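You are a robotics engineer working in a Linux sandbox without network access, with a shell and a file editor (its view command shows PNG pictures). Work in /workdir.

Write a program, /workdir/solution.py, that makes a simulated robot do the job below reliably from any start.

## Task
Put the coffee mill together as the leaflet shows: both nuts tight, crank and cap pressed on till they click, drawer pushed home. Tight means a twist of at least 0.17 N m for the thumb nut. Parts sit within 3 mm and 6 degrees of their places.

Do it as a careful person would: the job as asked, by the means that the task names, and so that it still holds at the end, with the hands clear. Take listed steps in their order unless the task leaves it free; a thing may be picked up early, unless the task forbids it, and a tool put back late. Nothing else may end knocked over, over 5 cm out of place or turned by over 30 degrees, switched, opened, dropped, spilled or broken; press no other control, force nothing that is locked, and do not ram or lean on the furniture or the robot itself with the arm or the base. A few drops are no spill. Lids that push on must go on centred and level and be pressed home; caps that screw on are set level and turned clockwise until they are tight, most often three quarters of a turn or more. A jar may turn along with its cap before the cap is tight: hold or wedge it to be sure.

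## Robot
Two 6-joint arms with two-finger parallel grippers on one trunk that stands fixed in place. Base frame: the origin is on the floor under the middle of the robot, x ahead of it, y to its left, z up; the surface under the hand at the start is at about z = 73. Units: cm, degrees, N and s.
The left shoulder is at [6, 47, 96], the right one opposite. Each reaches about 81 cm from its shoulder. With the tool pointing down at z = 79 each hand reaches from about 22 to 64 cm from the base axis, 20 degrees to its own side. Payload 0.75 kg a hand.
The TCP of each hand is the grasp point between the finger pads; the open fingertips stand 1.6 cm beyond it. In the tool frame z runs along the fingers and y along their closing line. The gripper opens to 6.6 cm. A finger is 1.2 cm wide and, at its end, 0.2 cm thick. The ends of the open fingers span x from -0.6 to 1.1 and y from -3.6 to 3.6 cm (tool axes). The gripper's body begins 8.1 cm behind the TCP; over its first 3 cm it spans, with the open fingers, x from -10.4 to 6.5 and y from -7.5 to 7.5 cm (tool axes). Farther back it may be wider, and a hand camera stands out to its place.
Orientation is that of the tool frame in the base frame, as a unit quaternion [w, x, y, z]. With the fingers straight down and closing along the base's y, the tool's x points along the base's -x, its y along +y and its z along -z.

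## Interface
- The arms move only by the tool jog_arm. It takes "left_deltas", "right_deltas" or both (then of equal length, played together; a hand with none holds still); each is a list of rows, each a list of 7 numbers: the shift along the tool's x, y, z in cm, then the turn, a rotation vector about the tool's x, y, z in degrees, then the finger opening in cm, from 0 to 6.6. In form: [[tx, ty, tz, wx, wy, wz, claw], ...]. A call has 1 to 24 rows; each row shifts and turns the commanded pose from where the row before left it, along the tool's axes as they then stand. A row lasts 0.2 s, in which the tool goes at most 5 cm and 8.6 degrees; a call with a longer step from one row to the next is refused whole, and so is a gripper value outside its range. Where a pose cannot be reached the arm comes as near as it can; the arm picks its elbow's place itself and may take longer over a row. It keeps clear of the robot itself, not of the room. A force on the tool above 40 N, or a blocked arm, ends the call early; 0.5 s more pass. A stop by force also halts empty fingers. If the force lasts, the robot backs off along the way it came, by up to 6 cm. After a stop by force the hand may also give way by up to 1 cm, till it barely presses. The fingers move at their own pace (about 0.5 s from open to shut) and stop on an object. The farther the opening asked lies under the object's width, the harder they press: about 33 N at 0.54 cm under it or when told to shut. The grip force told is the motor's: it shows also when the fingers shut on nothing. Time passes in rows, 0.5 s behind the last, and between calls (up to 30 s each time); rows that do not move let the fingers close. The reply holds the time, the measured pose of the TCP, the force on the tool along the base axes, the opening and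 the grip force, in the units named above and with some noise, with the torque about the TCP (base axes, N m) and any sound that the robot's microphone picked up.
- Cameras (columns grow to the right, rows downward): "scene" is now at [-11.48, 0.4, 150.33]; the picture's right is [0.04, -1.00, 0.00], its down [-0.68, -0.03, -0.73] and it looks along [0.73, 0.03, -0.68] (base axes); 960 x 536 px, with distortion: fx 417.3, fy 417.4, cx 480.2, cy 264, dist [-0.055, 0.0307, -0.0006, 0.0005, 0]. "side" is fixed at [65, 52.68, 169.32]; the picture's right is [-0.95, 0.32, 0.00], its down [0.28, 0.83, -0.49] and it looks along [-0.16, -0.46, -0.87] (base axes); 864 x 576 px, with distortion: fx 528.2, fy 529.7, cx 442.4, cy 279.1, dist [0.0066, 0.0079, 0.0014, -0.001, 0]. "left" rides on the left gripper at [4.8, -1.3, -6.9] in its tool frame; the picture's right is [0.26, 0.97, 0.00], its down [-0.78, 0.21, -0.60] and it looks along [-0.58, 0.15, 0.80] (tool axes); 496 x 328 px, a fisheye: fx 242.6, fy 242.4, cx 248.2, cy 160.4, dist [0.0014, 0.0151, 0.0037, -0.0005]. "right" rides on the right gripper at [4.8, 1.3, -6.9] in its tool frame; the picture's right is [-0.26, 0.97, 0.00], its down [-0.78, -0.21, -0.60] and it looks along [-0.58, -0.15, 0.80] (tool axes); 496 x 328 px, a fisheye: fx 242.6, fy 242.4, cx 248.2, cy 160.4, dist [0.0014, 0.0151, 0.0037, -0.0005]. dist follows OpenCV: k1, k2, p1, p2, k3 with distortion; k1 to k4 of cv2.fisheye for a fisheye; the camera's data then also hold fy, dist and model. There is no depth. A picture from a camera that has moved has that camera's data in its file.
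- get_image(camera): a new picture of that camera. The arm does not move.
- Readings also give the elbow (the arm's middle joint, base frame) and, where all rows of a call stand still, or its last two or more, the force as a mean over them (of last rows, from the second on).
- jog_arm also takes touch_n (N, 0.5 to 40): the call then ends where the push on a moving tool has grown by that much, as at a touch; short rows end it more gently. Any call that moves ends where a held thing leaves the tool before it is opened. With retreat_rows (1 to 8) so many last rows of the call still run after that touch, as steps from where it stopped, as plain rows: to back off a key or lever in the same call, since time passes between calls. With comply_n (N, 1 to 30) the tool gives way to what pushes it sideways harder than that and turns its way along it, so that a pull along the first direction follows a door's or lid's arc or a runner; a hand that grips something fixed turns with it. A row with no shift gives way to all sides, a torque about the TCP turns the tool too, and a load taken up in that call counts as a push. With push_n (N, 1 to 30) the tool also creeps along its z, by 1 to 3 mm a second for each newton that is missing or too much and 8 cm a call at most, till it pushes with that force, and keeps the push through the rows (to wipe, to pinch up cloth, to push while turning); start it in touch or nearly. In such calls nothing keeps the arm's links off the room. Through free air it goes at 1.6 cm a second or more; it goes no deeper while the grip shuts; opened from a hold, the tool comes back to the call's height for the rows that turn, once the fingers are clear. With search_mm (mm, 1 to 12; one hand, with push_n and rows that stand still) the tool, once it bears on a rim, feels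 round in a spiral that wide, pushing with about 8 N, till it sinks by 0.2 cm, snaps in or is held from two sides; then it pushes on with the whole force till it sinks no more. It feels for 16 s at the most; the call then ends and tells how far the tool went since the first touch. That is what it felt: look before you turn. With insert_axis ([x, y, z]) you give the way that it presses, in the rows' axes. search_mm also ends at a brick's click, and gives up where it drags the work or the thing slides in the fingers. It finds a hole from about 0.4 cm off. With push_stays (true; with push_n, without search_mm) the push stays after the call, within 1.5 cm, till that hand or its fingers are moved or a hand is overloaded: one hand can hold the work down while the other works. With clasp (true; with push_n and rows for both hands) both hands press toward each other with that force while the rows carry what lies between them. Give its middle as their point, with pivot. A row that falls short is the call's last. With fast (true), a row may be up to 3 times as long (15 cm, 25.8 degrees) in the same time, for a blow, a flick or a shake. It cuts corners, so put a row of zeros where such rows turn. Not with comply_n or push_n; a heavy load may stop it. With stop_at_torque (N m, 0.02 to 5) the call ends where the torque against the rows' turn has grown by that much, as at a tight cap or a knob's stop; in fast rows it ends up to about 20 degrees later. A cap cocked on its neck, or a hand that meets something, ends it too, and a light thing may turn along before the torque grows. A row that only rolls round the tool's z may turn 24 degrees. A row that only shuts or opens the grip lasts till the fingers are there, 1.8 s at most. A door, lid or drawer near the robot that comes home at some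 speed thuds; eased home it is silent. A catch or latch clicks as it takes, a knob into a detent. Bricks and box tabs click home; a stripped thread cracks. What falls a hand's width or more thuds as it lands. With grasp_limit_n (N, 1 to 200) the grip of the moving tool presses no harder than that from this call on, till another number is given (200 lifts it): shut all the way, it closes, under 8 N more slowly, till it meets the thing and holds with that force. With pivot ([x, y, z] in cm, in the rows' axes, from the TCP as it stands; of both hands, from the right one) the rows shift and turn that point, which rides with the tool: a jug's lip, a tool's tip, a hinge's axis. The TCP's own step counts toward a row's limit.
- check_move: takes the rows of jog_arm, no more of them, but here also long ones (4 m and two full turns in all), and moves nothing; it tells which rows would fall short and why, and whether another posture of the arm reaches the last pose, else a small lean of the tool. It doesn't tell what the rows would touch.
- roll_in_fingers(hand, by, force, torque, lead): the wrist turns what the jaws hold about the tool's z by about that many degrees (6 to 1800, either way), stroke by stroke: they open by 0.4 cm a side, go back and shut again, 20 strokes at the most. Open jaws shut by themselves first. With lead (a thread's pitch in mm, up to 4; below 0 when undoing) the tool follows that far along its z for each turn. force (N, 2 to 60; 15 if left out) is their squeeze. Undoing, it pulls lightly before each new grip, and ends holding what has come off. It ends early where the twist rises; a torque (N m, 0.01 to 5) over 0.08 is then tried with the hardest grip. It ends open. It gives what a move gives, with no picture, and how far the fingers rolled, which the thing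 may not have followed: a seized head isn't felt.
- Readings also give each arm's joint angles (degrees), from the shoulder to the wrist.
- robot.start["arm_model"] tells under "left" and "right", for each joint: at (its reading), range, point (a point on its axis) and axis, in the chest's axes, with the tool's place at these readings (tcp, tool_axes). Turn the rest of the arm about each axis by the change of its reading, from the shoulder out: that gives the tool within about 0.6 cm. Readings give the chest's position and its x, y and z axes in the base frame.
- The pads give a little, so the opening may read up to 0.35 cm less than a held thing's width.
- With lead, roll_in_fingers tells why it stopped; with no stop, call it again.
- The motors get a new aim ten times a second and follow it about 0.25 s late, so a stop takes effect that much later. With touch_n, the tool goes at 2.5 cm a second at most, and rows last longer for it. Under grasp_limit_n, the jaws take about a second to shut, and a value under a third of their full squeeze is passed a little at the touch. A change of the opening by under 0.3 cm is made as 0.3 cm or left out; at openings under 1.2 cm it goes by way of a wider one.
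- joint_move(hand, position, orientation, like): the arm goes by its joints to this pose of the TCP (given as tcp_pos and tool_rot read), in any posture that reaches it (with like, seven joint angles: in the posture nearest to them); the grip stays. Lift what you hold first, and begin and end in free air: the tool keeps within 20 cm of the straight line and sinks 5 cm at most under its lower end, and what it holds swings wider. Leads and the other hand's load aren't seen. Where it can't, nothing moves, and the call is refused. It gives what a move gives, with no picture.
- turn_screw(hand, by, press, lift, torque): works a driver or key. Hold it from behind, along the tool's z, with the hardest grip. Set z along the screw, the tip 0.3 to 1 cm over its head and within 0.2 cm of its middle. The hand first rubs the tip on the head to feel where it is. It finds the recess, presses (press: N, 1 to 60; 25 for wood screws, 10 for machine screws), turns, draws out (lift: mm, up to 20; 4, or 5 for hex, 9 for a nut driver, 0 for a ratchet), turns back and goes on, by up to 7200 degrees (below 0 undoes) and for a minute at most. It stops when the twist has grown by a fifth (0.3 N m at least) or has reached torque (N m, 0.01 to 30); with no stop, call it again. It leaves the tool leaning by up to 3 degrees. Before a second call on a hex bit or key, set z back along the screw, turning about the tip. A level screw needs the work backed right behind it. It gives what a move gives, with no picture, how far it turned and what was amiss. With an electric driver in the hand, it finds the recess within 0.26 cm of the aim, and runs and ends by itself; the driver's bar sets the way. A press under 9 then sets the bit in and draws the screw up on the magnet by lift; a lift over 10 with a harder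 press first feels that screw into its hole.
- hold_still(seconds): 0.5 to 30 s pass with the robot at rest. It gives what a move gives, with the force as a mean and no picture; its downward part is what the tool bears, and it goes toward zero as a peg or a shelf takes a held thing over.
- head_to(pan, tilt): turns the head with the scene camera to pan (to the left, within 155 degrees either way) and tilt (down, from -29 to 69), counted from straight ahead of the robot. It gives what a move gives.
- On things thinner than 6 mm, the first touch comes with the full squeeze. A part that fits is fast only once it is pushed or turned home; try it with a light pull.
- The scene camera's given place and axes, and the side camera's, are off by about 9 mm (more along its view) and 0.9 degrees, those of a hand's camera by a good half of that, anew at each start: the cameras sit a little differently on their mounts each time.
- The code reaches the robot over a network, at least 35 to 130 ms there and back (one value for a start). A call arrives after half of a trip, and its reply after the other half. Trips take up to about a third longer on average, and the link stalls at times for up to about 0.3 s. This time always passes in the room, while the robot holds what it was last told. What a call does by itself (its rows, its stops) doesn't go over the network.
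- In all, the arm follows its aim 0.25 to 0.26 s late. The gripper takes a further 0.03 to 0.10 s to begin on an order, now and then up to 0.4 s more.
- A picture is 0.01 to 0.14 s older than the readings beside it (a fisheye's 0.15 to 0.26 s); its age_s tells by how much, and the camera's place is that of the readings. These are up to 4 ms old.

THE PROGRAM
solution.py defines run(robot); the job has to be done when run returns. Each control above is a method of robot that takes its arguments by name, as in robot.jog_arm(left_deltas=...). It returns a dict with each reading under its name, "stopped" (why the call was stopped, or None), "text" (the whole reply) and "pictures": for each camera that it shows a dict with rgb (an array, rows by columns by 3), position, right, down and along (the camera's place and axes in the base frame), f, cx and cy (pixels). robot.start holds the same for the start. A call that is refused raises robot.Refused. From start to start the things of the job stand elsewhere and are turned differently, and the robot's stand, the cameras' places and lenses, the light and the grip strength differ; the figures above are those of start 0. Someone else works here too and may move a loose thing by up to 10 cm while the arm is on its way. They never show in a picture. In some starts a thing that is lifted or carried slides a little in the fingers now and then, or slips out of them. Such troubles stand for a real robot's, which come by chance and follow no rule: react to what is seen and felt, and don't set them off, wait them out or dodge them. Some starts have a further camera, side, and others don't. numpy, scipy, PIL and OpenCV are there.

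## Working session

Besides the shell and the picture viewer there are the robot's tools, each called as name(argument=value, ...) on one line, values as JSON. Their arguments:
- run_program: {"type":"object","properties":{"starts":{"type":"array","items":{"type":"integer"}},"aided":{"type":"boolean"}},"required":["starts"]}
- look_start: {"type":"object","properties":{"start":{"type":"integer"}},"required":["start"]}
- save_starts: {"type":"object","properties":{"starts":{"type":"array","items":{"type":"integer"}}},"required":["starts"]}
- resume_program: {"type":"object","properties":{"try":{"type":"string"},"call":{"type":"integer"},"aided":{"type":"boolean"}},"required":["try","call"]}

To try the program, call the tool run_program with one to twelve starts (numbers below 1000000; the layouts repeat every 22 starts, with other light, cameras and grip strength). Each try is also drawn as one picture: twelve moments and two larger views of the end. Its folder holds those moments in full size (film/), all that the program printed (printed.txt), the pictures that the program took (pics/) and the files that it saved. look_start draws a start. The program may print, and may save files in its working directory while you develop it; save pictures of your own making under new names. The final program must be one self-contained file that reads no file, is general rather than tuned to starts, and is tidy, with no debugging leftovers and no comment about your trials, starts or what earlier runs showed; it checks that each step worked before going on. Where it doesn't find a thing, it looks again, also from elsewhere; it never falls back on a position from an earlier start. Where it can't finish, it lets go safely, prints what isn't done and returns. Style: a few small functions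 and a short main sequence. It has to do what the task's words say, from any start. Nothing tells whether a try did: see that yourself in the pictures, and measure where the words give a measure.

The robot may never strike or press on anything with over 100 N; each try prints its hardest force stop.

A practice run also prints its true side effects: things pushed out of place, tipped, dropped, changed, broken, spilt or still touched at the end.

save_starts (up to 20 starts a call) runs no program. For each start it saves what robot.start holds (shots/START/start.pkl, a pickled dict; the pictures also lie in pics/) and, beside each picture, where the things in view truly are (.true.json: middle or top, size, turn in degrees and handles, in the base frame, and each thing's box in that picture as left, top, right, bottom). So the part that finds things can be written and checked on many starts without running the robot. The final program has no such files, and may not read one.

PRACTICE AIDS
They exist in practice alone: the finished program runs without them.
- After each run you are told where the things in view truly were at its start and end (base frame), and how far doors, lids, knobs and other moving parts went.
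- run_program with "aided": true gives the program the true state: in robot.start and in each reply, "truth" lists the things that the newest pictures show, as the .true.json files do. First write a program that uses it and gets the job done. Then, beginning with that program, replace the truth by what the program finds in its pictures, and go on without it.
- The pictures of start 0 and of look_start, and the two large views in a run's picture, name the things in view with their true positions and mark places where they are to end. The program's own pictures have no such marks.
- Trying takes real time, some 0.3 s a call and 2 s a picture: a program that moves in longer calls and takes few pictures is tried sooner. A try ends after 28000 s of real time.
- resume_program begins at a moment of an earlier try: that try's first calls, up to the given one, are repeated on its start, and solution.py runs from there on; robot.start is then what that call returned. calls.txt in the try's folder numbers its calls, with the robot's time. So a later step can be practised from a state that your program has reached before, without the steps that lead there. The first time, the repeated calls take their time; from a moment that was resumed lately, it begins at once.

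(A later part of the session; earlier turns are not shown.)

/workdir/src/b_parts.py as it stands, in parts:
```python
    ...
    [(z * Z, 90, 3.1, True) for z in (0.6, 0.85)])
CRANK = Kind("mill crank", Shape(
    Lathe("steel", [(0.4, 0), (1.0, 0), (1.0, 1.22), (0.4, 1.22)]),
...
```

```bash
cd /workdir && for s in 11 15 16 19 0 18; do echo == $s; sed -n '/CHECKPOINT 9 /,/CHECKPOINT 10/p' runs/037_start$s/log.txt | grep "identify\|> pick\|TROUBLE\|> set_down\|> insert\|sits" | cut -c1-175 | cut -c15- | awk '/set_down/{printf " [set]"; next} /> insert/{printf " [insert]"; next} {printf "\n%s", $0} END{print ""}' | sed 's/mill crank//; s/identify *True//' | head -42; done
```

```text
== 11

    sup 0.56 [58.87 27.93 75.36] tilt 82.9@-168 yaw -77.5 true [-1.2 26.7  1.1] tilt 85 yaw -77.0 err [ 0.48  0.15 -0.08]
 > pick left  tilt 41 az 12 ^ depth 0.45 [set]
    sup 0.69 [28.28 10.85 72.81] tilt 1.1@-90 yaw -59.3 true [-26.6   7.    0.1] tilt 0 yaw -59.0 err [ 0.08  0.28 -0.28]
 > pick right  tilt 31 az 105 ^ depth 0.45 [insert]
 TROUBLE in insert the  sits badly in the fingers [set]
    sup 0.70 [27.87 12.12 72.81] tilt 0.5@-93 yaw -63.0 true [-27.4   8.1   0.1] tilt 0 yaw -63.0 err [ 0.17  0.26 -0.25]
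 > pick right  tilt 31 az 102 ^ depth 0.45 [insert]
 TROUBLE in insert the  sits badly in the fingers [set]
    sup 0.67 [28.13 11.53 72.81] tilt 0.9@-53 yaw -60.2 true [-26.8   7.7   0.1] tilt 0 yaw -60.0 err [ 0.11  0.25 -0.28]
 > pick left  tilt 6 az -129 v depth 0.90 [set]
    sup 0.66 [28.53 10.93 72.77] tilt 0.9@-86 yaw -59.9 true [-26.4   7.    0.1] tilt 0 yaw -60.0 err [ 0.1   0.35 -0.31]
 > pick left  tilt 6 az 9 v depth 0.90 [set]
    sup 0.68 [28.3  10.97 72.78] tilt 1.0@-92 yaw -60.0 true [-26.7   7.1   0.1] tilt 0 yaw -60.0 err [ 0.17  0.29 -0.31]
 > pick left  tilt 12 az -154 v depth 0.90 [set]
    sup 0.64 [28.3  10.9  72.75] tilt 1.0@-63 yaw -60.1 true [-26.7   7.    0.1] tilt 0 yaw -60.0 err [ 0.17  0.32 -0.35]
 > pick left  tilt 5 az -95 v depth 0.90 [set]
    sup 0.66 [28.35 10.86 72.79] tilt 0.8@-75 yaw -59.5 true [-26.6   7.    0.1] tilt 0 yaw -59.0 err [ 0.16  0.31 -0.3 ]
 TROUBLE in fetch the  would not come to lie right
    sup 0.67 [28.38 10.86 72.86] tilt 1.4@-99 yaw -59.3 true [-26.6   7.    0.1] tilt 0 yaw -59.0 err [ 0.19  0.3  -0.25]
 > pick left  tilt 1 az 81 ^ depth 0.90 [set]
    sup 0.66 [28.33 10.81 72.78] tilt 0.8@-59 yaw -59.5 true [-26.6   7.    0.1] tilt 0 yaw -59.0 err [ 0.14  0.26 -0.3 ]
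 > pick left  tilt 1 az 121 ^ depth 0.45 [set]
    sup 0.69 [28.38 10.9  72.86] tilt 1.2@-70 yaw -59.4 true [-26.6   7.    0.1] tilt 0 yaw -59.0 err [ 0.19  0.34 -0.25]
 > pick left  tilt 7 az 144 ^ depth 0.45 [set]
    sup 0.68 [33.58  9.66 72.76] tilt 0.8@174 yaw -149.5 true [-26.6   7.2   0.1] tilt 0 yaw -149.0 err [ 0.2   0.27 -0.31]
 > pick left  tilt 29 az -149 v depth 0.90 [set]
    sup 0.66 [33.34  9.54 72.73] tilt 1.1@141 yaw -150.1 true [-26.8   7.1   0.1] tilt 0 yaw -149.0 err [ 0.13  0.29 -0.33]
 TROUBLE in fetch the  would not come to lie right
    sup 0.68 [33.36  9.52 72.81] tilt 0.9@173 yaw -149.8 true [-26.8   7.1   0.1] tilt 0 yaw -149.0 err [ 0.16  0.24 -0.27]
 > pick left  tilt 54 az -119 v depth 0.45 [insert]
   sits  True [ 0.07 -0.14  0.18  1.02  0.42  0.24] sup 0.55 352 true [ 0.2 -4.1 17.1] tilt 2 yaw -95.0 err [-0.11  0.16  0.02]
== 15

    sup 0.59 [61.25 19.7  75.47] tilt 85.7@22 yaw 112.4 true [ 5.6 28.6  1.1] tilt 85 yaw 113.0 err [ 0.45 -0.13 -0.16]
 > pick left  tilt 16 az 21 v depth 0.45 [set]
    sup 0.59 [27.57  1.8  73.78] tilt 83.7@-89 yaw 1.1 true [-24.8   5.3  -0.4] tilt 85 yaw 1.0 err [ 0.21  0.54 -0.22]
 > pick right  tilt 30 az 90 ^ depth 0.45 [set]
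    sup 0.68 [33.74  3.04 72.83] tilt 2.1@169 yaw -118.3 true [-24.3   5.2   0.1] tilt 0 yaw -119.0 err [ 0.23  0.11 -0.33]
 > pick right  tilt 2 az -11 v depth 0.90 [set]
    sup 0.64 [29.7   3.04 72.9 ] tilt 1.0@-108 yaw -59.4 true [-24.6   5.2   0.1] tilt 0 yaw -60.0 err [ 0.24  0.15 -0.25]
 > pick right  tilt 31 az 105 ^ depth 0.45 [insert]
 TROUBLE in insert the  sits badly in the fingers [set]
    sup 0.74 [28.28  1.87 72.81] tilt 1.2@25 yaw -31.0 true [-24.7   5.4   0.1] tilt 0 yaw -31.0 err [ 0.27  0.12 -0.35]
 > pick right  tilt 23 az -2 v depth 0.90 [set]
    sup 0.75 [28.31  1.59 72.9 ] tilt 1.2@16 yaw -28.9 true [-24.5   5.2   0.1] tilt 0 yaw -29.0 err [ 0.18  0.15 -0.28]
 > pick right  tilt 31 az 138 ^ depth 0.45 [insert]
   sits  True [ 0.   -0.1   0.2   0.85  0.93 -0.54] sup 0.54 298 true [ 0.  -3.8 17.1] tilt 1 yaw -89.0 err [-0.04 -0.09  0.05]
== 16

   identify  False sup 0.33 [52.79 33.46 75.54] tilt 80.0@-119 yaw -29.3 true [ 7.4 27.9  1.1] tilt 85 yaw -32.0 err [-6.61  3.6  -0.05]
    sup 0.60 [59.85 30.3  75.52] tilt 81.2@-122 yaw -31.7 true [ 7.4 27.9  1.1] tilt 85 yaw -32.0 err [ 0.11 -0.06 -0.08]
 TROUBLE in fetch no way to take the 
    sup 0.52 [59.81 30.37 75.53] tilt 77.6@-122 yaw -31.6 true [ 7.4 27.9  1.1] tilt 85 yaw -32.0 err [ 0.09  0.02 -0.01]
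 TROUBLE in fetch no way to take the 
    sup 0.53 [59.85 30.34 75.51] tilt 75.1@-122 yaw -31.8 true [ 7.4 27.9  1.1] tilt 85 yaw -32.0 err [ 0.13 -0.01  0.05]
 TROUBLE in fetch no way to take the 
    sup 0.55 [59.85 30.37 75.49] tilt 76.7@-122 yaw -31.7 true [ 7.4 27.9  1.1] tilt 85 yaw -32.0 err [ 0.13  0.02 -0.02]
 TROUBLE in fetch no way to take the 
    sup 0.57 [59.89 30.4  75.57] tilt 82.2@-122 yaw -31.8 true [ 7.4 27.9  1.1] tilt 85 yaw -32.0 err [ 0.14  0.03 -0.03]
 TROUBLE in fetch no way to take the 
== 19

    sup 0.56 [54.94 41.91 73.92] tilt 84.0@-161 yaw -69.4 true [-1.9 38.9  0.4] tilt 86 yaw -71.0 err [ 0.48  0.15 -0.21]
 > pick left  tilt 17 az -115 v depth 0.45 [set]
    sup 0.55 [28.03  1.81 73.77] tilt 83.6@-90 yaw 0.2 true [-24.5   1.   -0.4] tilt 85 yaw -1.0 err [ 0.11  0.39 -0.24]
 > pick right  tilt 30 az 88 ^ depth 0.45 [set]
    sup 0.65 [33.52  3.09 72.92] tilt 2.2@170 yaw -119.4 true [-24.7   1.    0.1] tilt 0 yaw -121.0 err [ 0.11  0.   -0.28]
 > pick right  tilt 11 az 112 ^ depth 0.90 [set]
    sup 0.63 [33.77  3.07 72.82] tilt 1.5@158 yaw -120.8 true [-24.5   1.    0.1] tilt 0 yaw -121.0 err [ 0.11  0.02 -0.35]
 > pick right  tilt 23 az 149 v depth 0.90 [set]
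    sup 0.68 [33.61  2.97 72.88] tilt 1.4@164 yaw -120.5 true [-24.7   0.9   0.1] tilt 0 yaw -121.0 err [ 0.16  0.01 -0.29]
 TROUBLE in fetch the  would not come to lie right
    sup 0.68 [33.58  3.26 72.98] tilt 0.8@-111 yaw -120.4 true [-24.7   0.9   0.1] tilt 0 yaw -121.0 err [ 0.16  0.28 -0.23]
 > pick left  tilt 41 az -90 v depth 0.45 [insert]
   sits  True [ 0.03 -0.05  0.21  1.22 -0.02  0.24] sup 0.57 312 true [ 0.2 -3.9 17.1] tilt 1 yaw -90.0 err [-0.12  0.04  0.03]
== 0

    sup 0.39 [54.49 36.38 75.47] tilt 60.7@-61 yaw 19.8 true [-1.1 36.3  0.3] tilt 85 yaw 22.0 err [ 0.44 -0.14  0.56]
 > pick left  tilt 45 az -86 v depth 0.45
 TROUBLE in pick the  is not where it was
 TROUBLE in fetch the  is not where it was
    sup 0.59 [54.4  36.58 75.23] tilt 87.3@-67 yaw 22.6 true [-1.1 36.3  0.3] tilt 85 yaw 22.0 err [ 0.29 -0.01 -0.14]
 > pick left  tilt 14 az -119 v depth 0.45 [set]
    sup 0.54 [27.8  -0.44 73.58] tilt 81.9@-89 yaw 1.3 true [-23.9  -4.8  -0.4] tilt 85 yaw 0.0 err [-0.    0.28 -0.22]
 > pick right  tilt 34 az 91 ^ depth 0.45 [set]
    sup 0.65 [35.03 -0.07 72.68] tilt 1.0@-147 yaw -147.7 true [-23.8  -4.8   0.1] tilt 0 yaw -148.0 err [ 0.12  0.16 -0.31]
 > pick left  tilt 35 az -117 v depth 0.45 [insert]
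   sits  True [ 0.02 -0.06  0.18  0.04  0.05  0.51] sup 0.59 299 true [ 0.1 -3.8 17.1] tilt 1 yaw -94.0 err [-0.05 -0.02  0.08]
== 18

    sup 0.45 [54.93 37.13 73.57] tilt 62.6@-27 yaw 60.6 true [ 2.7 43.1 -0.4] tilt 85 yaw 62.0 err [-0.13 -0.07  0.02]
 > pick left  tilt 34 az -35 v depth 0.45 [set]
    sup 0.48 [28.1   1.57 73.61] tilt 81.2@-88 yaw 2.2 true [-25.5   4.6  -0.4] tilt 85 yaw 2.0 err [ 0.08  0.03 -0.18]
 > pick right  tilt 33 az 92 ^ depth 0.45 [set]
    sup 0.66 [33.67  3.   72.77] tilt 1.7@167 yaw -118.8 true [-25.6   4.7   0.1] tilt 0 yaw -119.0 err [ 0.04 -0.48 -0.2 ]
 > pick left  tilt 54 az -103 v depth 0.45 [insert]
   sits  True [ 0.02 -0.08  0.17  0.45  0.13 -0.3 ] sup 0.53 381 true [ 0.1 -4.  17.1] tilt 1 yaw -87.0 err [-0.09  0.15  0.04]
```

```bash
cd /workdir && sed -n '/CHECKPOINT 7/,$p' runs/037_start15/log.txt | grep "> pick\|TROUBLE in insert\|sits\|measure hopper lid\|eased" | cut -c1-190 | sed -n '1,2p;17,34p'; sed -n '/CHECKPOINT 7/,/CHECKPOINT 8/p' runs/037_start15/log.txt | grep "> pick\|TROUBLE in insert\|sits"| cut -c1-150; ls runs/037_start15/o_09[1-4]*; echo; sed -n '/CHECKPOINT 2/,/CHECKPOINT 3/p' runs/037_start20/log.txt | grep "> pick\|TROUBLE in insert\|sits\|measure" | cut -c1-210 | head -18
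```

```text
 852 1707  105 > pick right hopper lid tilt 33 az -0 v depth 0.90
 866 1714  105   eased True 6 [-0.04 -0.18 -1.04] left [ 0.03 -0.01  0.04 -0.13  0.01 -0.08]
 924 1770  110   measure hopper lid off [-0.01  0.19  0.92 -0.33 -0.71  0.73] sup 0.62 box 0.68 lean [-0.06 -0.3 ] mill [ 0.44 -0.51  1.27] true [-0.1  0.3 14.1] tilt 1 yaw 117.0 err [ 0.07 
 927 1774  110   eased False 3 [ 0.01 -0.19 -1.22] left [-0.03 -0.18 -1.25  0.12  0.63 -0.61]
 929 1776  111   measure hopper lid off [-0.01  0.2   0.92 -0.17 -0.67  0.63] sup 0.62 box 0.68 lean [-0.12 -0.45] mill [ 0.45 -0.52  1.27] true [-0.1  0.3 14.1] tilt 0 yaw 117.0 err [ 0.07 
 932 1780  111   eased False 3 [ 0.01 -0.2  -1.22] left [-0.02 -0.17 -1.27 -0.11  0.37 -0.2 ]
 934 1782  111   measure hopper lid off [-0.03  0.15  0.94  0.16 -0.48  0.16] sup 0.63 box 0.68 lean [-1.23 -0.38] mill [ 0.45 -0.52  1.3 ] true [-0.1  0.3 14.1] tilt 0 yaw 116.0 err [ 0.06 
 937 1786  111   eased False 3 [ 0.03 -0.15 -1.24] left [-0.02 -0.15 -1.27 -0.17  0.42 -0.14]
 939 1788  112   measure hopper lid off [-0.03  0.15  0.93  0.12 -0.6   0.21] sup 0.63 box 0.69 lean [-1.15 -0.56] mill [ 0.44 -0.52  1.32] true [-0.1  0.3 14.1] tilt 0 yaw 116.0 err [ 0.05 
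 942 1792  112   eased False 3 [ 0.03 -0.15 -1.23] left [-0.   -0.09 -1.22  0.47  0.62 -0.57]
 944 1794  112   measure hopper lid off [-0.03  0.17  0.89 -0.59 -0.58  1.09] sup 0.62 box 0.70 lean [-1.15 -0.39] mill [ 0.42 -0.53  1.1 ] true [-0.1  0.3 14.1] tilt 1 yaw 117.0 err [ 0.05 
 947 1797  112   eased False 3 [ 0.03 -0.17 -1.19] left [-0.04 -0.12 -1.22  0.19  0.57 -0.57]
 949 1799  113   measure hopper lid off [-0.02  0.16  0.9  -0.36 -0.59  0.73] sup 0.63 box 0.71 lean [-1.15 -0.35] mill [ 0.43 -0.53  1.05] true [-0.1  0.3 14.1] tilt 0 yaw 116.0 err [ 0.06 
 952 1802  113   eased False 3 [ 0.02 -0.16 -1.2 ] left [-0.05 -0.14 -1.27  0.    0.45 -0.23]
 954 1804  113   measure hopper lid off [-0.02  0.15  0.92  0.03 -0.56  0.01] sup 0.63 box 0.70 lean [-1.03 -0.21] mill [ 0.47 -0.53  1.21] true [-0.1  0.3 14.1] tilt 0 yaw 116.0 err [ 0.06 
 954 1804  113 TROUBLE in insert the hopper lid stuck on its way to its place
 968 1822  114   eased False 5 [-0.17  0.07 -1.54] left [-0.06 -0.21 -0.6  -0.39  0.07  0.08]
 984 1839  116 > pick right hopper lid tilt 42 az 142 v depth 0.90
 994 1846  117   eased True 3 [ 0.08 -0.02 -0.99] left [ 0.13  0.05  0.03  0.02 -0.1  -0.05]
1005 1863  117   measure hopper lid off [-0.01 -0.06  6.39  0.31  0.01 -0.52] sup 0.80 box 0.67 lean [-0.01  0.16] mill [ 0.45 -0.56  1.53] true [ 0.   0.  19.5] tilt 0 yaw -174.0 err [ 0.04
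 852 1707  105 > pick right hopper lid tilt 33 az -0 v depth 0.90
 954 1804  113 TROUBLE in insert the hopper lid stuck on its way to its place
 984 1839  116 > pick right hopper lid tilt 42 az 142 v depth 0.90
1079 1937  125 TROUBLE in insert the hopper lid stuck on its way to its place
1134 2006  137 > pick right hopper lid tilt 42 az 96 v depth 0.90
1230 2102  146 TROUBLE in insert the hopper lid stuck on its way to its place
1260 2127  149 > pick right hopper lid tilt 42 az 96 v depth 0.90
1359 2203  157 TROUBLE in insert the hopper lid stuck on its way to its place
1390 2234  159 > pick right hopper lid tilt 37 az 98 ^ depth 0.90
1465 2288  164   sits hopper lid True [  0.04  -0.08   0.05  -0.14  -0.34 167.71] sup 0.80 175 true [ 0.   0.  13.2] tilt 0 yaw -153.0 err [ 0.04 -0.0
runs/037_start15/o_0911_measure.jpg
runs/037_start15/o_0919_measure.jpg
runs/037_start15/o_0924_measure.jpg
runs/037_start15/o_0929_measure.jpg
runs/037_start15/o_0934_measure.jpg
runs/037_start15/o_0939_measure.jpg
runs/037_start15/o_0944_measure.jpg
runs/037_start15/o_0949_measure.jpg

 266  436   65 > pick right bean hopper tilt 48 az 94 v depth 0.90
 290  462   66   measure bean hopper off [-0.18 -0.14 10.97 -0.44 -1.04  0.1 ] sup 0.76 box 0.59 lean [ 0.03 -0.08] mill [-0.1   0.04 -0.19] true [-0.3 -0.1 21.1] tilt 1 yaw -41.0 err [-0.    0.04  0.16]
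 296  466   67   measure bean hopper off [ 0.02 -0.02 10.33  0.19  0.21 -0.39] sup 0.73 box 0.58 lean [-0.2  -0.16] mill [-0.09  0.08 -0.03] true [ 0.   0.1 20.5] tilt 0 yaw -41.0 err [-0.04 -0.04  0.12]
 302  470   67   measure bean hopper off [-0.08  0.02  9.4   0.37  0.05  0.26] sup 0.73 box 0.58 lean [-0.2  -0.22] mill [-0.05  0.08 -0.18] true [-0.1  0.  19.5] tilt 0 yaw -41.0 err [-0.06  0.05  0.2 ]
 307  474   68   measure bean hopper off [ 0.06 -0.13  3.1   0.22 -0.02 -0.61] sup 0.69 box 0.57 lean [ 0.46 -0.23] mill [-0.14  0.11  0.3 ] true [ 0.1  0.  13.3] tilt 0 yaw -42.0 err [-0.06 -0.13  0.09]
 314  479   68   measure bean hopper off [-0.15  0.08  2.32 -0.39  0.38  0.59] sup 0.70 box 0.55 lean [-0.21 -0.35] mill [-0.14  0.08  0.24] true [-0.1  0.1 12.5] tilt 0 yaw -41.0 err [-0.04  0.01  0.11]
 323  487   69   measure bean hopper off [0.02 0.06 1.79 0.06 0.13 0.77] sup 0.68 box 0.56 lean [-0.35 -0.12] mill [-0.19  0.07  0.17] true [ 0.   0.1 12. ] tilt 0 yaw -41.0 err [ 0.02 -0.03  0.08]
 325  489   69   measure bean hopper off [0.03 0.07 1.79 0.   0.13 1.51] sup 0.69 box 0.57 lean [-0.39 -0.13] mill [-0.2   0.06  0.18] true [ 0.   0.1 12. ] tilt 0 yaw -41.0 err [ 0.03 -0.02  0.08]
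 330  494   69   measure bean hopper off [ 0.17  0.09  1.58  0.11 -2.72  0.89] sup 0.66 box 0.55 lean [-0.23 -0.51] mill [-0.19  0.09 -0.05] true [ 0.   0.1 11.8] tilt 3 yaw -42.0 err [ 0.03 -0.01  0.08]
 336  503   71   measure bean hopper off [ 0.25  0.14  1.08 -2.31 -7.56  2.82] sup 0.66 box 0.55 lean [-0.47 -0.49] mill [-0.15  0.09  0.03] true [-0.1  0.3 11.3] tilt 8 yaw -42.0 err [-0.01 -0.06  0.05]
 341  511   72   measure bean hopper off [ 0.28  0.13  1.04 -3.28 -7.01  3.27] sup 0.68 box 0.57 lean [-0.49  0.15] mill [-0.13  0.11 -0.16] true [-0.1  0.3 11.2] tilt 8 yaw -42.0 err [ 0.04 -0.02  0.11]
 346  520   74   measure bean hopper off [ 0.26  0.14  1.03 -3.5  -6.81  1.87] sup 0.73 box 0.56 lean [-0.99  0.43] mill [-0.08  0.12 -0.26] true [-0.1  0.4 11.2] tilt 8 yaw -43.0 err [ 0.03 -0.1   0.11]
 351  529   76   measure bean hopper off [ 0.25  0.14  1.04 -3.37 -7.05  2.12] sup 0.73 box 0.58 lean [-0.76  1.25] mill [-0.03  0.13 -0.58] true [-0.1  0.3 11.2] tilt 8 yaw -44.0 err [0.02 0.   0.11]
 356  537   77   measure bean hopper off [ 0.28  0.15  1.06 -3.21 -7.07  1.76] sup 0.67 box 0.58 lean [-1.11  0.77] mill [ 0.02  0.16 -1.21] true [-0.1  0.3 11.2] tilt 8 yaw -45.0 err [ 0.04 -0.    0.13]
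 361  546   79   measure bean hopper off [ 0.25  0.09  1.08 -2.48 -7.52  0.46] sup 0.64 box 0.55 lean [-0.68 -0.03] mill [ 0.03  0.18 -1.24] true [-0.2  0.2 11.2] tilt 8 yaw -46.0 err [0.09 0.02 0.15]
 366  555   81   measure bean hopper off [ 0.23  0.02  1.11 -0.72 -9.66  0.56] sup 0.52 box 0.51 lean [-0.29 -0.34] mill [ 0.09  0.16 -1.43] true [-0.1 -0.3 10.5] tilt 5 yaw -47.0 err [-0.13  0.35  0.86]
 366  556   81 TROUBLE in insert the bean hopper stuck on its way to its place
 393  590   84 > pick right bean hopper tilt 36 az 117 v depth 0.90
```

```bash
cd /workdir && sed -n '/CHECKPOINT 5/,/TROUBLE in screw/p' runs/037_start13/log.txt | grep -v "jog . 1 \|study" | tail -52 | cut -c1-200
```

```text
1522 3785  108    jog r 24 claw 3.4  pos [33.74, -40.13, 104.03] F [7.4, 2.3, 1.2] M [0.12, -0.16, 0.0] gap 3.42 0.1 
1522 3785  108    followed right q [ 16. -14. 109.  -2.  84.  15.] miss [ 0.05  1.   -0.11 -0.37  0.3  -0.13] [ 0.11 -0.08 -0.43]
1523 3787  108    jog l 20 claw 6.6  pos [32.77, 40.3, 103.98] F [5.4, -1.1, 2.9] M [-0.07, -0.13, -0.01] gap 6.57 0.2 
1523 3787  108    followed left q [-13. -14. 109.  -1.  87. -13.] miss [-0.13  0.09  0.48 -0.09 -0.44 -0.17] [-0.05 -0.08 -0.29]
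1523 3787  108 > hold_down 
1524 3788  109    jog l 2 claw 0.0  pos [32.76, 40.44, 103.96] F [7.7, -1.7, 3.0] M [0.06, -0.03, 0.01] gap 0.0 25.3 
1525 3790  109    jog l 24 claw 0.0  pos [55.67, 3.46, 88.95] F [-8.4, 5.3, 1.8] M [0.16, 0.1, -0.11] gap 0.0 25.3 
1526 3790  109    jog l 2 claw 0.0  pos [55.85, 1.88, 87.93] F [-5.6, 4.9, 1.7] M [0.18, 0.06, -0.1] gap 0.0 25.2 
1526 3790  109    followed left q [-37.  49.  56. -28.  41.  43.] miss [ 0.19  0.31  0.07 -0.33 -0.14  0.18] [ 0.1   0.14 -0.36]
1527 3790  109    jog l 6 claw 0.0  pos [55.96, 1.98, 84.74] F [1.3, -1.1, 4.2] M [0.14, 0.09, -0.12] gap 0.0 25.4 
1527 3790  109    followed left q [-37.  52.  58. -31.  38.  46.] miss [ 0.04  0.11  0.08 -0.29 -0.06 -0.04] [-0.02  0.02 -0.15]
1532 3793  109   eased False 5 [-0.02  0.02 -1.95] left [-0.18  0.07 -0.88  0.51  0.49 -0.19]
1533 3795  109    jog l 5 claw 0.0 {'push_n': 20, 'insert_axis': [0.6642611257755556, 0.015549045282398375, 0.7473388682346167], 'push_stays': True} pos [56.58, 1.54, 83.65] F [-10.4, 8.2, 18.4] M [0.
1534 3799  109    jog r 24 claw 3.4  pos [56.87, -13.65, 93.05] F [-12.7, -5.9, 0.0] M [-0.15, 0.11, 0.13] gap 3.42 0.1 
1535 3801  109    jog r 6 claw 3.4  pos [58.61, -8.77, 87.99] F [-14.4, -7.9, 0.4] M [-0.16, 0.1, 0.16] gap 3.42 0.0 
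1535 3801  109    followed right q [ 26.  59.  37.  38.  70. 103.] miss [ 0.13  0.95 -0.47 -0.06  0.54  0.52] [-0.23  0.08 -0.81]
1536 3803  109    jog r 6 claw 3.4  pos [58.3, -8.82, 84.93] F [-15.6, -8.4, 1.5] M [0.03, -0.18, -0.09] gap 3.42 0.1 
1536 3803  109    followed right q [ 26.  61.  39.  39.  68. 101.] miss [ 0.08  0.58 -0.69 -0.05  0.2   0.29] [ 0.01  0.11 -0.25]
1537 3804  109   nut z 0.75 sup 0.65 true [ 4.4 -4.4  9.4] tilt 0 yaw 59.0 err [ 0.06 -0.03  0.15] mill [-0.37  1.25 -6.88]
1541 3807  109   eased True 4 [ 0.26  0.08 -0.93] left [-0.01 -0.03  0.09  0.07  0.32 -0.03]
1542 3812  109    jog r 10 claw 0.0  pos [57.87, -7.87, 85.16] F [12.9, 9.4, -5.3] M [-0.09, 0.05, 0.05] gap 2.36 33.5 
1542 3812  109    followed right q [ 35.  44.  74.  15.  22. 156.] miss [-0.15  0.33  0.44  0.56 -0.29 -0.85] [-0.08 -0.2  -0.6 ]
1543 3815  109    jog r 10 claw 3.4  pos [58.72, -8.81, 84.45] F [-7.0, -3.2, 2.1] M [-0.03, 0.02, 0.02] gap 3.46 0.0 
1543 3815  109    followed right q [ 26.  62.  37.  39.  68. 100.] miss [ 0.06  0.44 -0.03  0.04  0.23  0.25] [-0.18  0.03 -0.48]
1545 3817  109   eased True 2 [-0.18  0.03 -0.48] left [-0.07  0.09  0.1   0.15  0.12  0.24]
1546 3822  109    jog r 10 claw 0.0  pos [57.74, -8.13, 84.5] F [10.6, 8.3, -7.1] M [0.02, 0.3, 0.07] gap 0.49 33.1 
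1546 3822  109    followed right q [ 35.  44.  74.  16.  22. 154.] miss [ 0.1   0.   -0.09 -0.69 -0.13  0.53] [0.04 0.05 0.06]
1547 3826  109    jog r 10 claw 3.4  pos [58.74, -8.74, 84.33] F [-15.9, -8.1, 1.4] M [0.15, -0.12, -0.18] gap 3.38 0.2 
1547 3826  110    followed right q [ 26.  62.  37.  39.  67. 101.] miss [-0.04  0.26  0.17  0.24  0.36 -0.22] [-0.2  -0.05 -0.36]
1549 3828  110   eased True 2 [-0.2  -0.05 -0.36] left [ 0.14  0.02  0.03  0.22 -0.22 -0.45]
1550 3832  110    jog r 10 claw 0.0  pos [57.79, -8.06, 84.5] F [12.6, 9.0, -6.8] M [0.02, 0.26, 0.02] gap 0.49 33.2 
1550 3832  110    followed right q [ 35.  44.  73.  15.  22. 156.] miss [-0.02 -0.21  0.5   0.57 -0.69 -0.91] [-0.01 -0.03  0.06]
1551 3835  110    jog r 10 claw 3.4  pos [58.71, -8.75, 84.23] F [-16.6, -6.6, 1.3] M [0.0, -0.12, -0.12] gap 3.42 0.0 
1551 3835  110    followed right q [ 26.  62.  37.  39.  68. 101.] miss [ 0.    0.03  0.39  0.1   0.12 -0.21] [-0.18 -0.04 -0.26]
1553 3837  110   eased True 2 [-0.18 -0.04 -0.26] left [ 0.01 -0.03  0.02  0.07  0.02 -0.17]
1554 3840  110    jog r 10 claw 0.0  pos [57.69, -8.15, 84.5] F [12.5, 8.0, -5.9] M [-0.04, 0.24, 0.02] gap 0.49 32.7 
1554 3840  110    followed right q [ 35.  44.  74.  16.  21. 155.] miss [ 0.02  0.14 -0.39 -0.32  0.19  0.1 ] [0.09 0.07 0.06]
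1555 3842  110    jog r 10 claw 3.4  pos [58.64, -8.85, 84.26] F [-15.9, -7.9, 1.1] M [0.15, -0.1, -0.16] gap 3.38 0.0 
1555 3842  110    followed right q [ 26.  62.  38.  39.  67. 100.] miss [ 0.02  0.71 -0.86  0.07  0.72  0.38] [-0.11  0.06 -0.29]
1556 3843  110   eased True 1 [-0.11  0.06 -0.29] left [-0.04 -0.04 -0.05 -0.06  0.22 -0.46]
1557 3846  110    jog r 10 claw 0.0  pos [57.78, -8.14, 84.64] F [13.0, 7.6, -6.1] M [0.0, 0.33, 0.05] gap 0.49 33.2 
1557 3846  110    followed right q [ 35.  44.  74.  16.  22. 155.] miss [ 0.06  0.1   0.05  0.06 -0.31 -0.42] [ 0.    0.06 -0.08]
1558 3850  110    jog r 10 claw 3.4  pos [58.61, -8.69, 84.27] F [-16.4, -8.2, 1.2] M [0.11, -0.13, -0.16] gap 3.38 0.1 
1558 3850  110    followed right q [ 26.  62.  37.  39.  67. 100.] miss [-0.11  0.34 -0.1   0.16  0.35 -0.03] [-0.08 -0.1  -0.3 ]
1559 3850  110   nut z 0.63 sup 0.16 true [ 5.1 -9.5  1. ] tilt 37 yaw -106.0 err [-0.67  5.12  8.43] mill [-0.28  1.15 -6.75]
1560 3851  110   eased True 1 [ 0.03 -0.15 -0.26] left [-0.02 -0.02  0.03 -0.12  0.22 -0.17]
1561 3856  110    jog r 10 claw 0.0  pos [57.88, -8.11, 84.64] F [12.4, 7.7, -5.9] M [0.01, 0.27, 0.04] gap 0.49 32.6 
1561 3856  110    followed right q [ 35.  44.  74.  17.  22. 153.] miss [ 0.08 -0.05  0.14 -1.08 -0.03  1.04] [-0.03 -0.08 -0.07]
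1562 3859  110    jog r 10 claw 3.4  pos [58.67, -8.86, 84.17] F [-10.6, -4.0, 2.0] M [0.1, 0.0, -0.1] gap 3.42 0.0 
1562 3859  110    followed right q [ 26.  62.  37.  39.  68. 100.] miss [-0.1   0.36 -0.29  0.29  0.42  0.1 ] [-0.06 -0.04 -0.18]
1563 3861  110    jog r 10 claw 0.0  pos [58.46, -8.99, 84.43] F [-8.9, -2.8, 0.4] M [-0.03, -0.17, -0.06] gap 0.0 26.3 !!['stopped in row 5 (right hand): the held thing left the tool; the commanded p
1563 3861  110 TROUBLE in screw_down the right arm was stopped: stopped in row 5 (right hand): the held thing left the tool; the commanded pose is now the measured one
```

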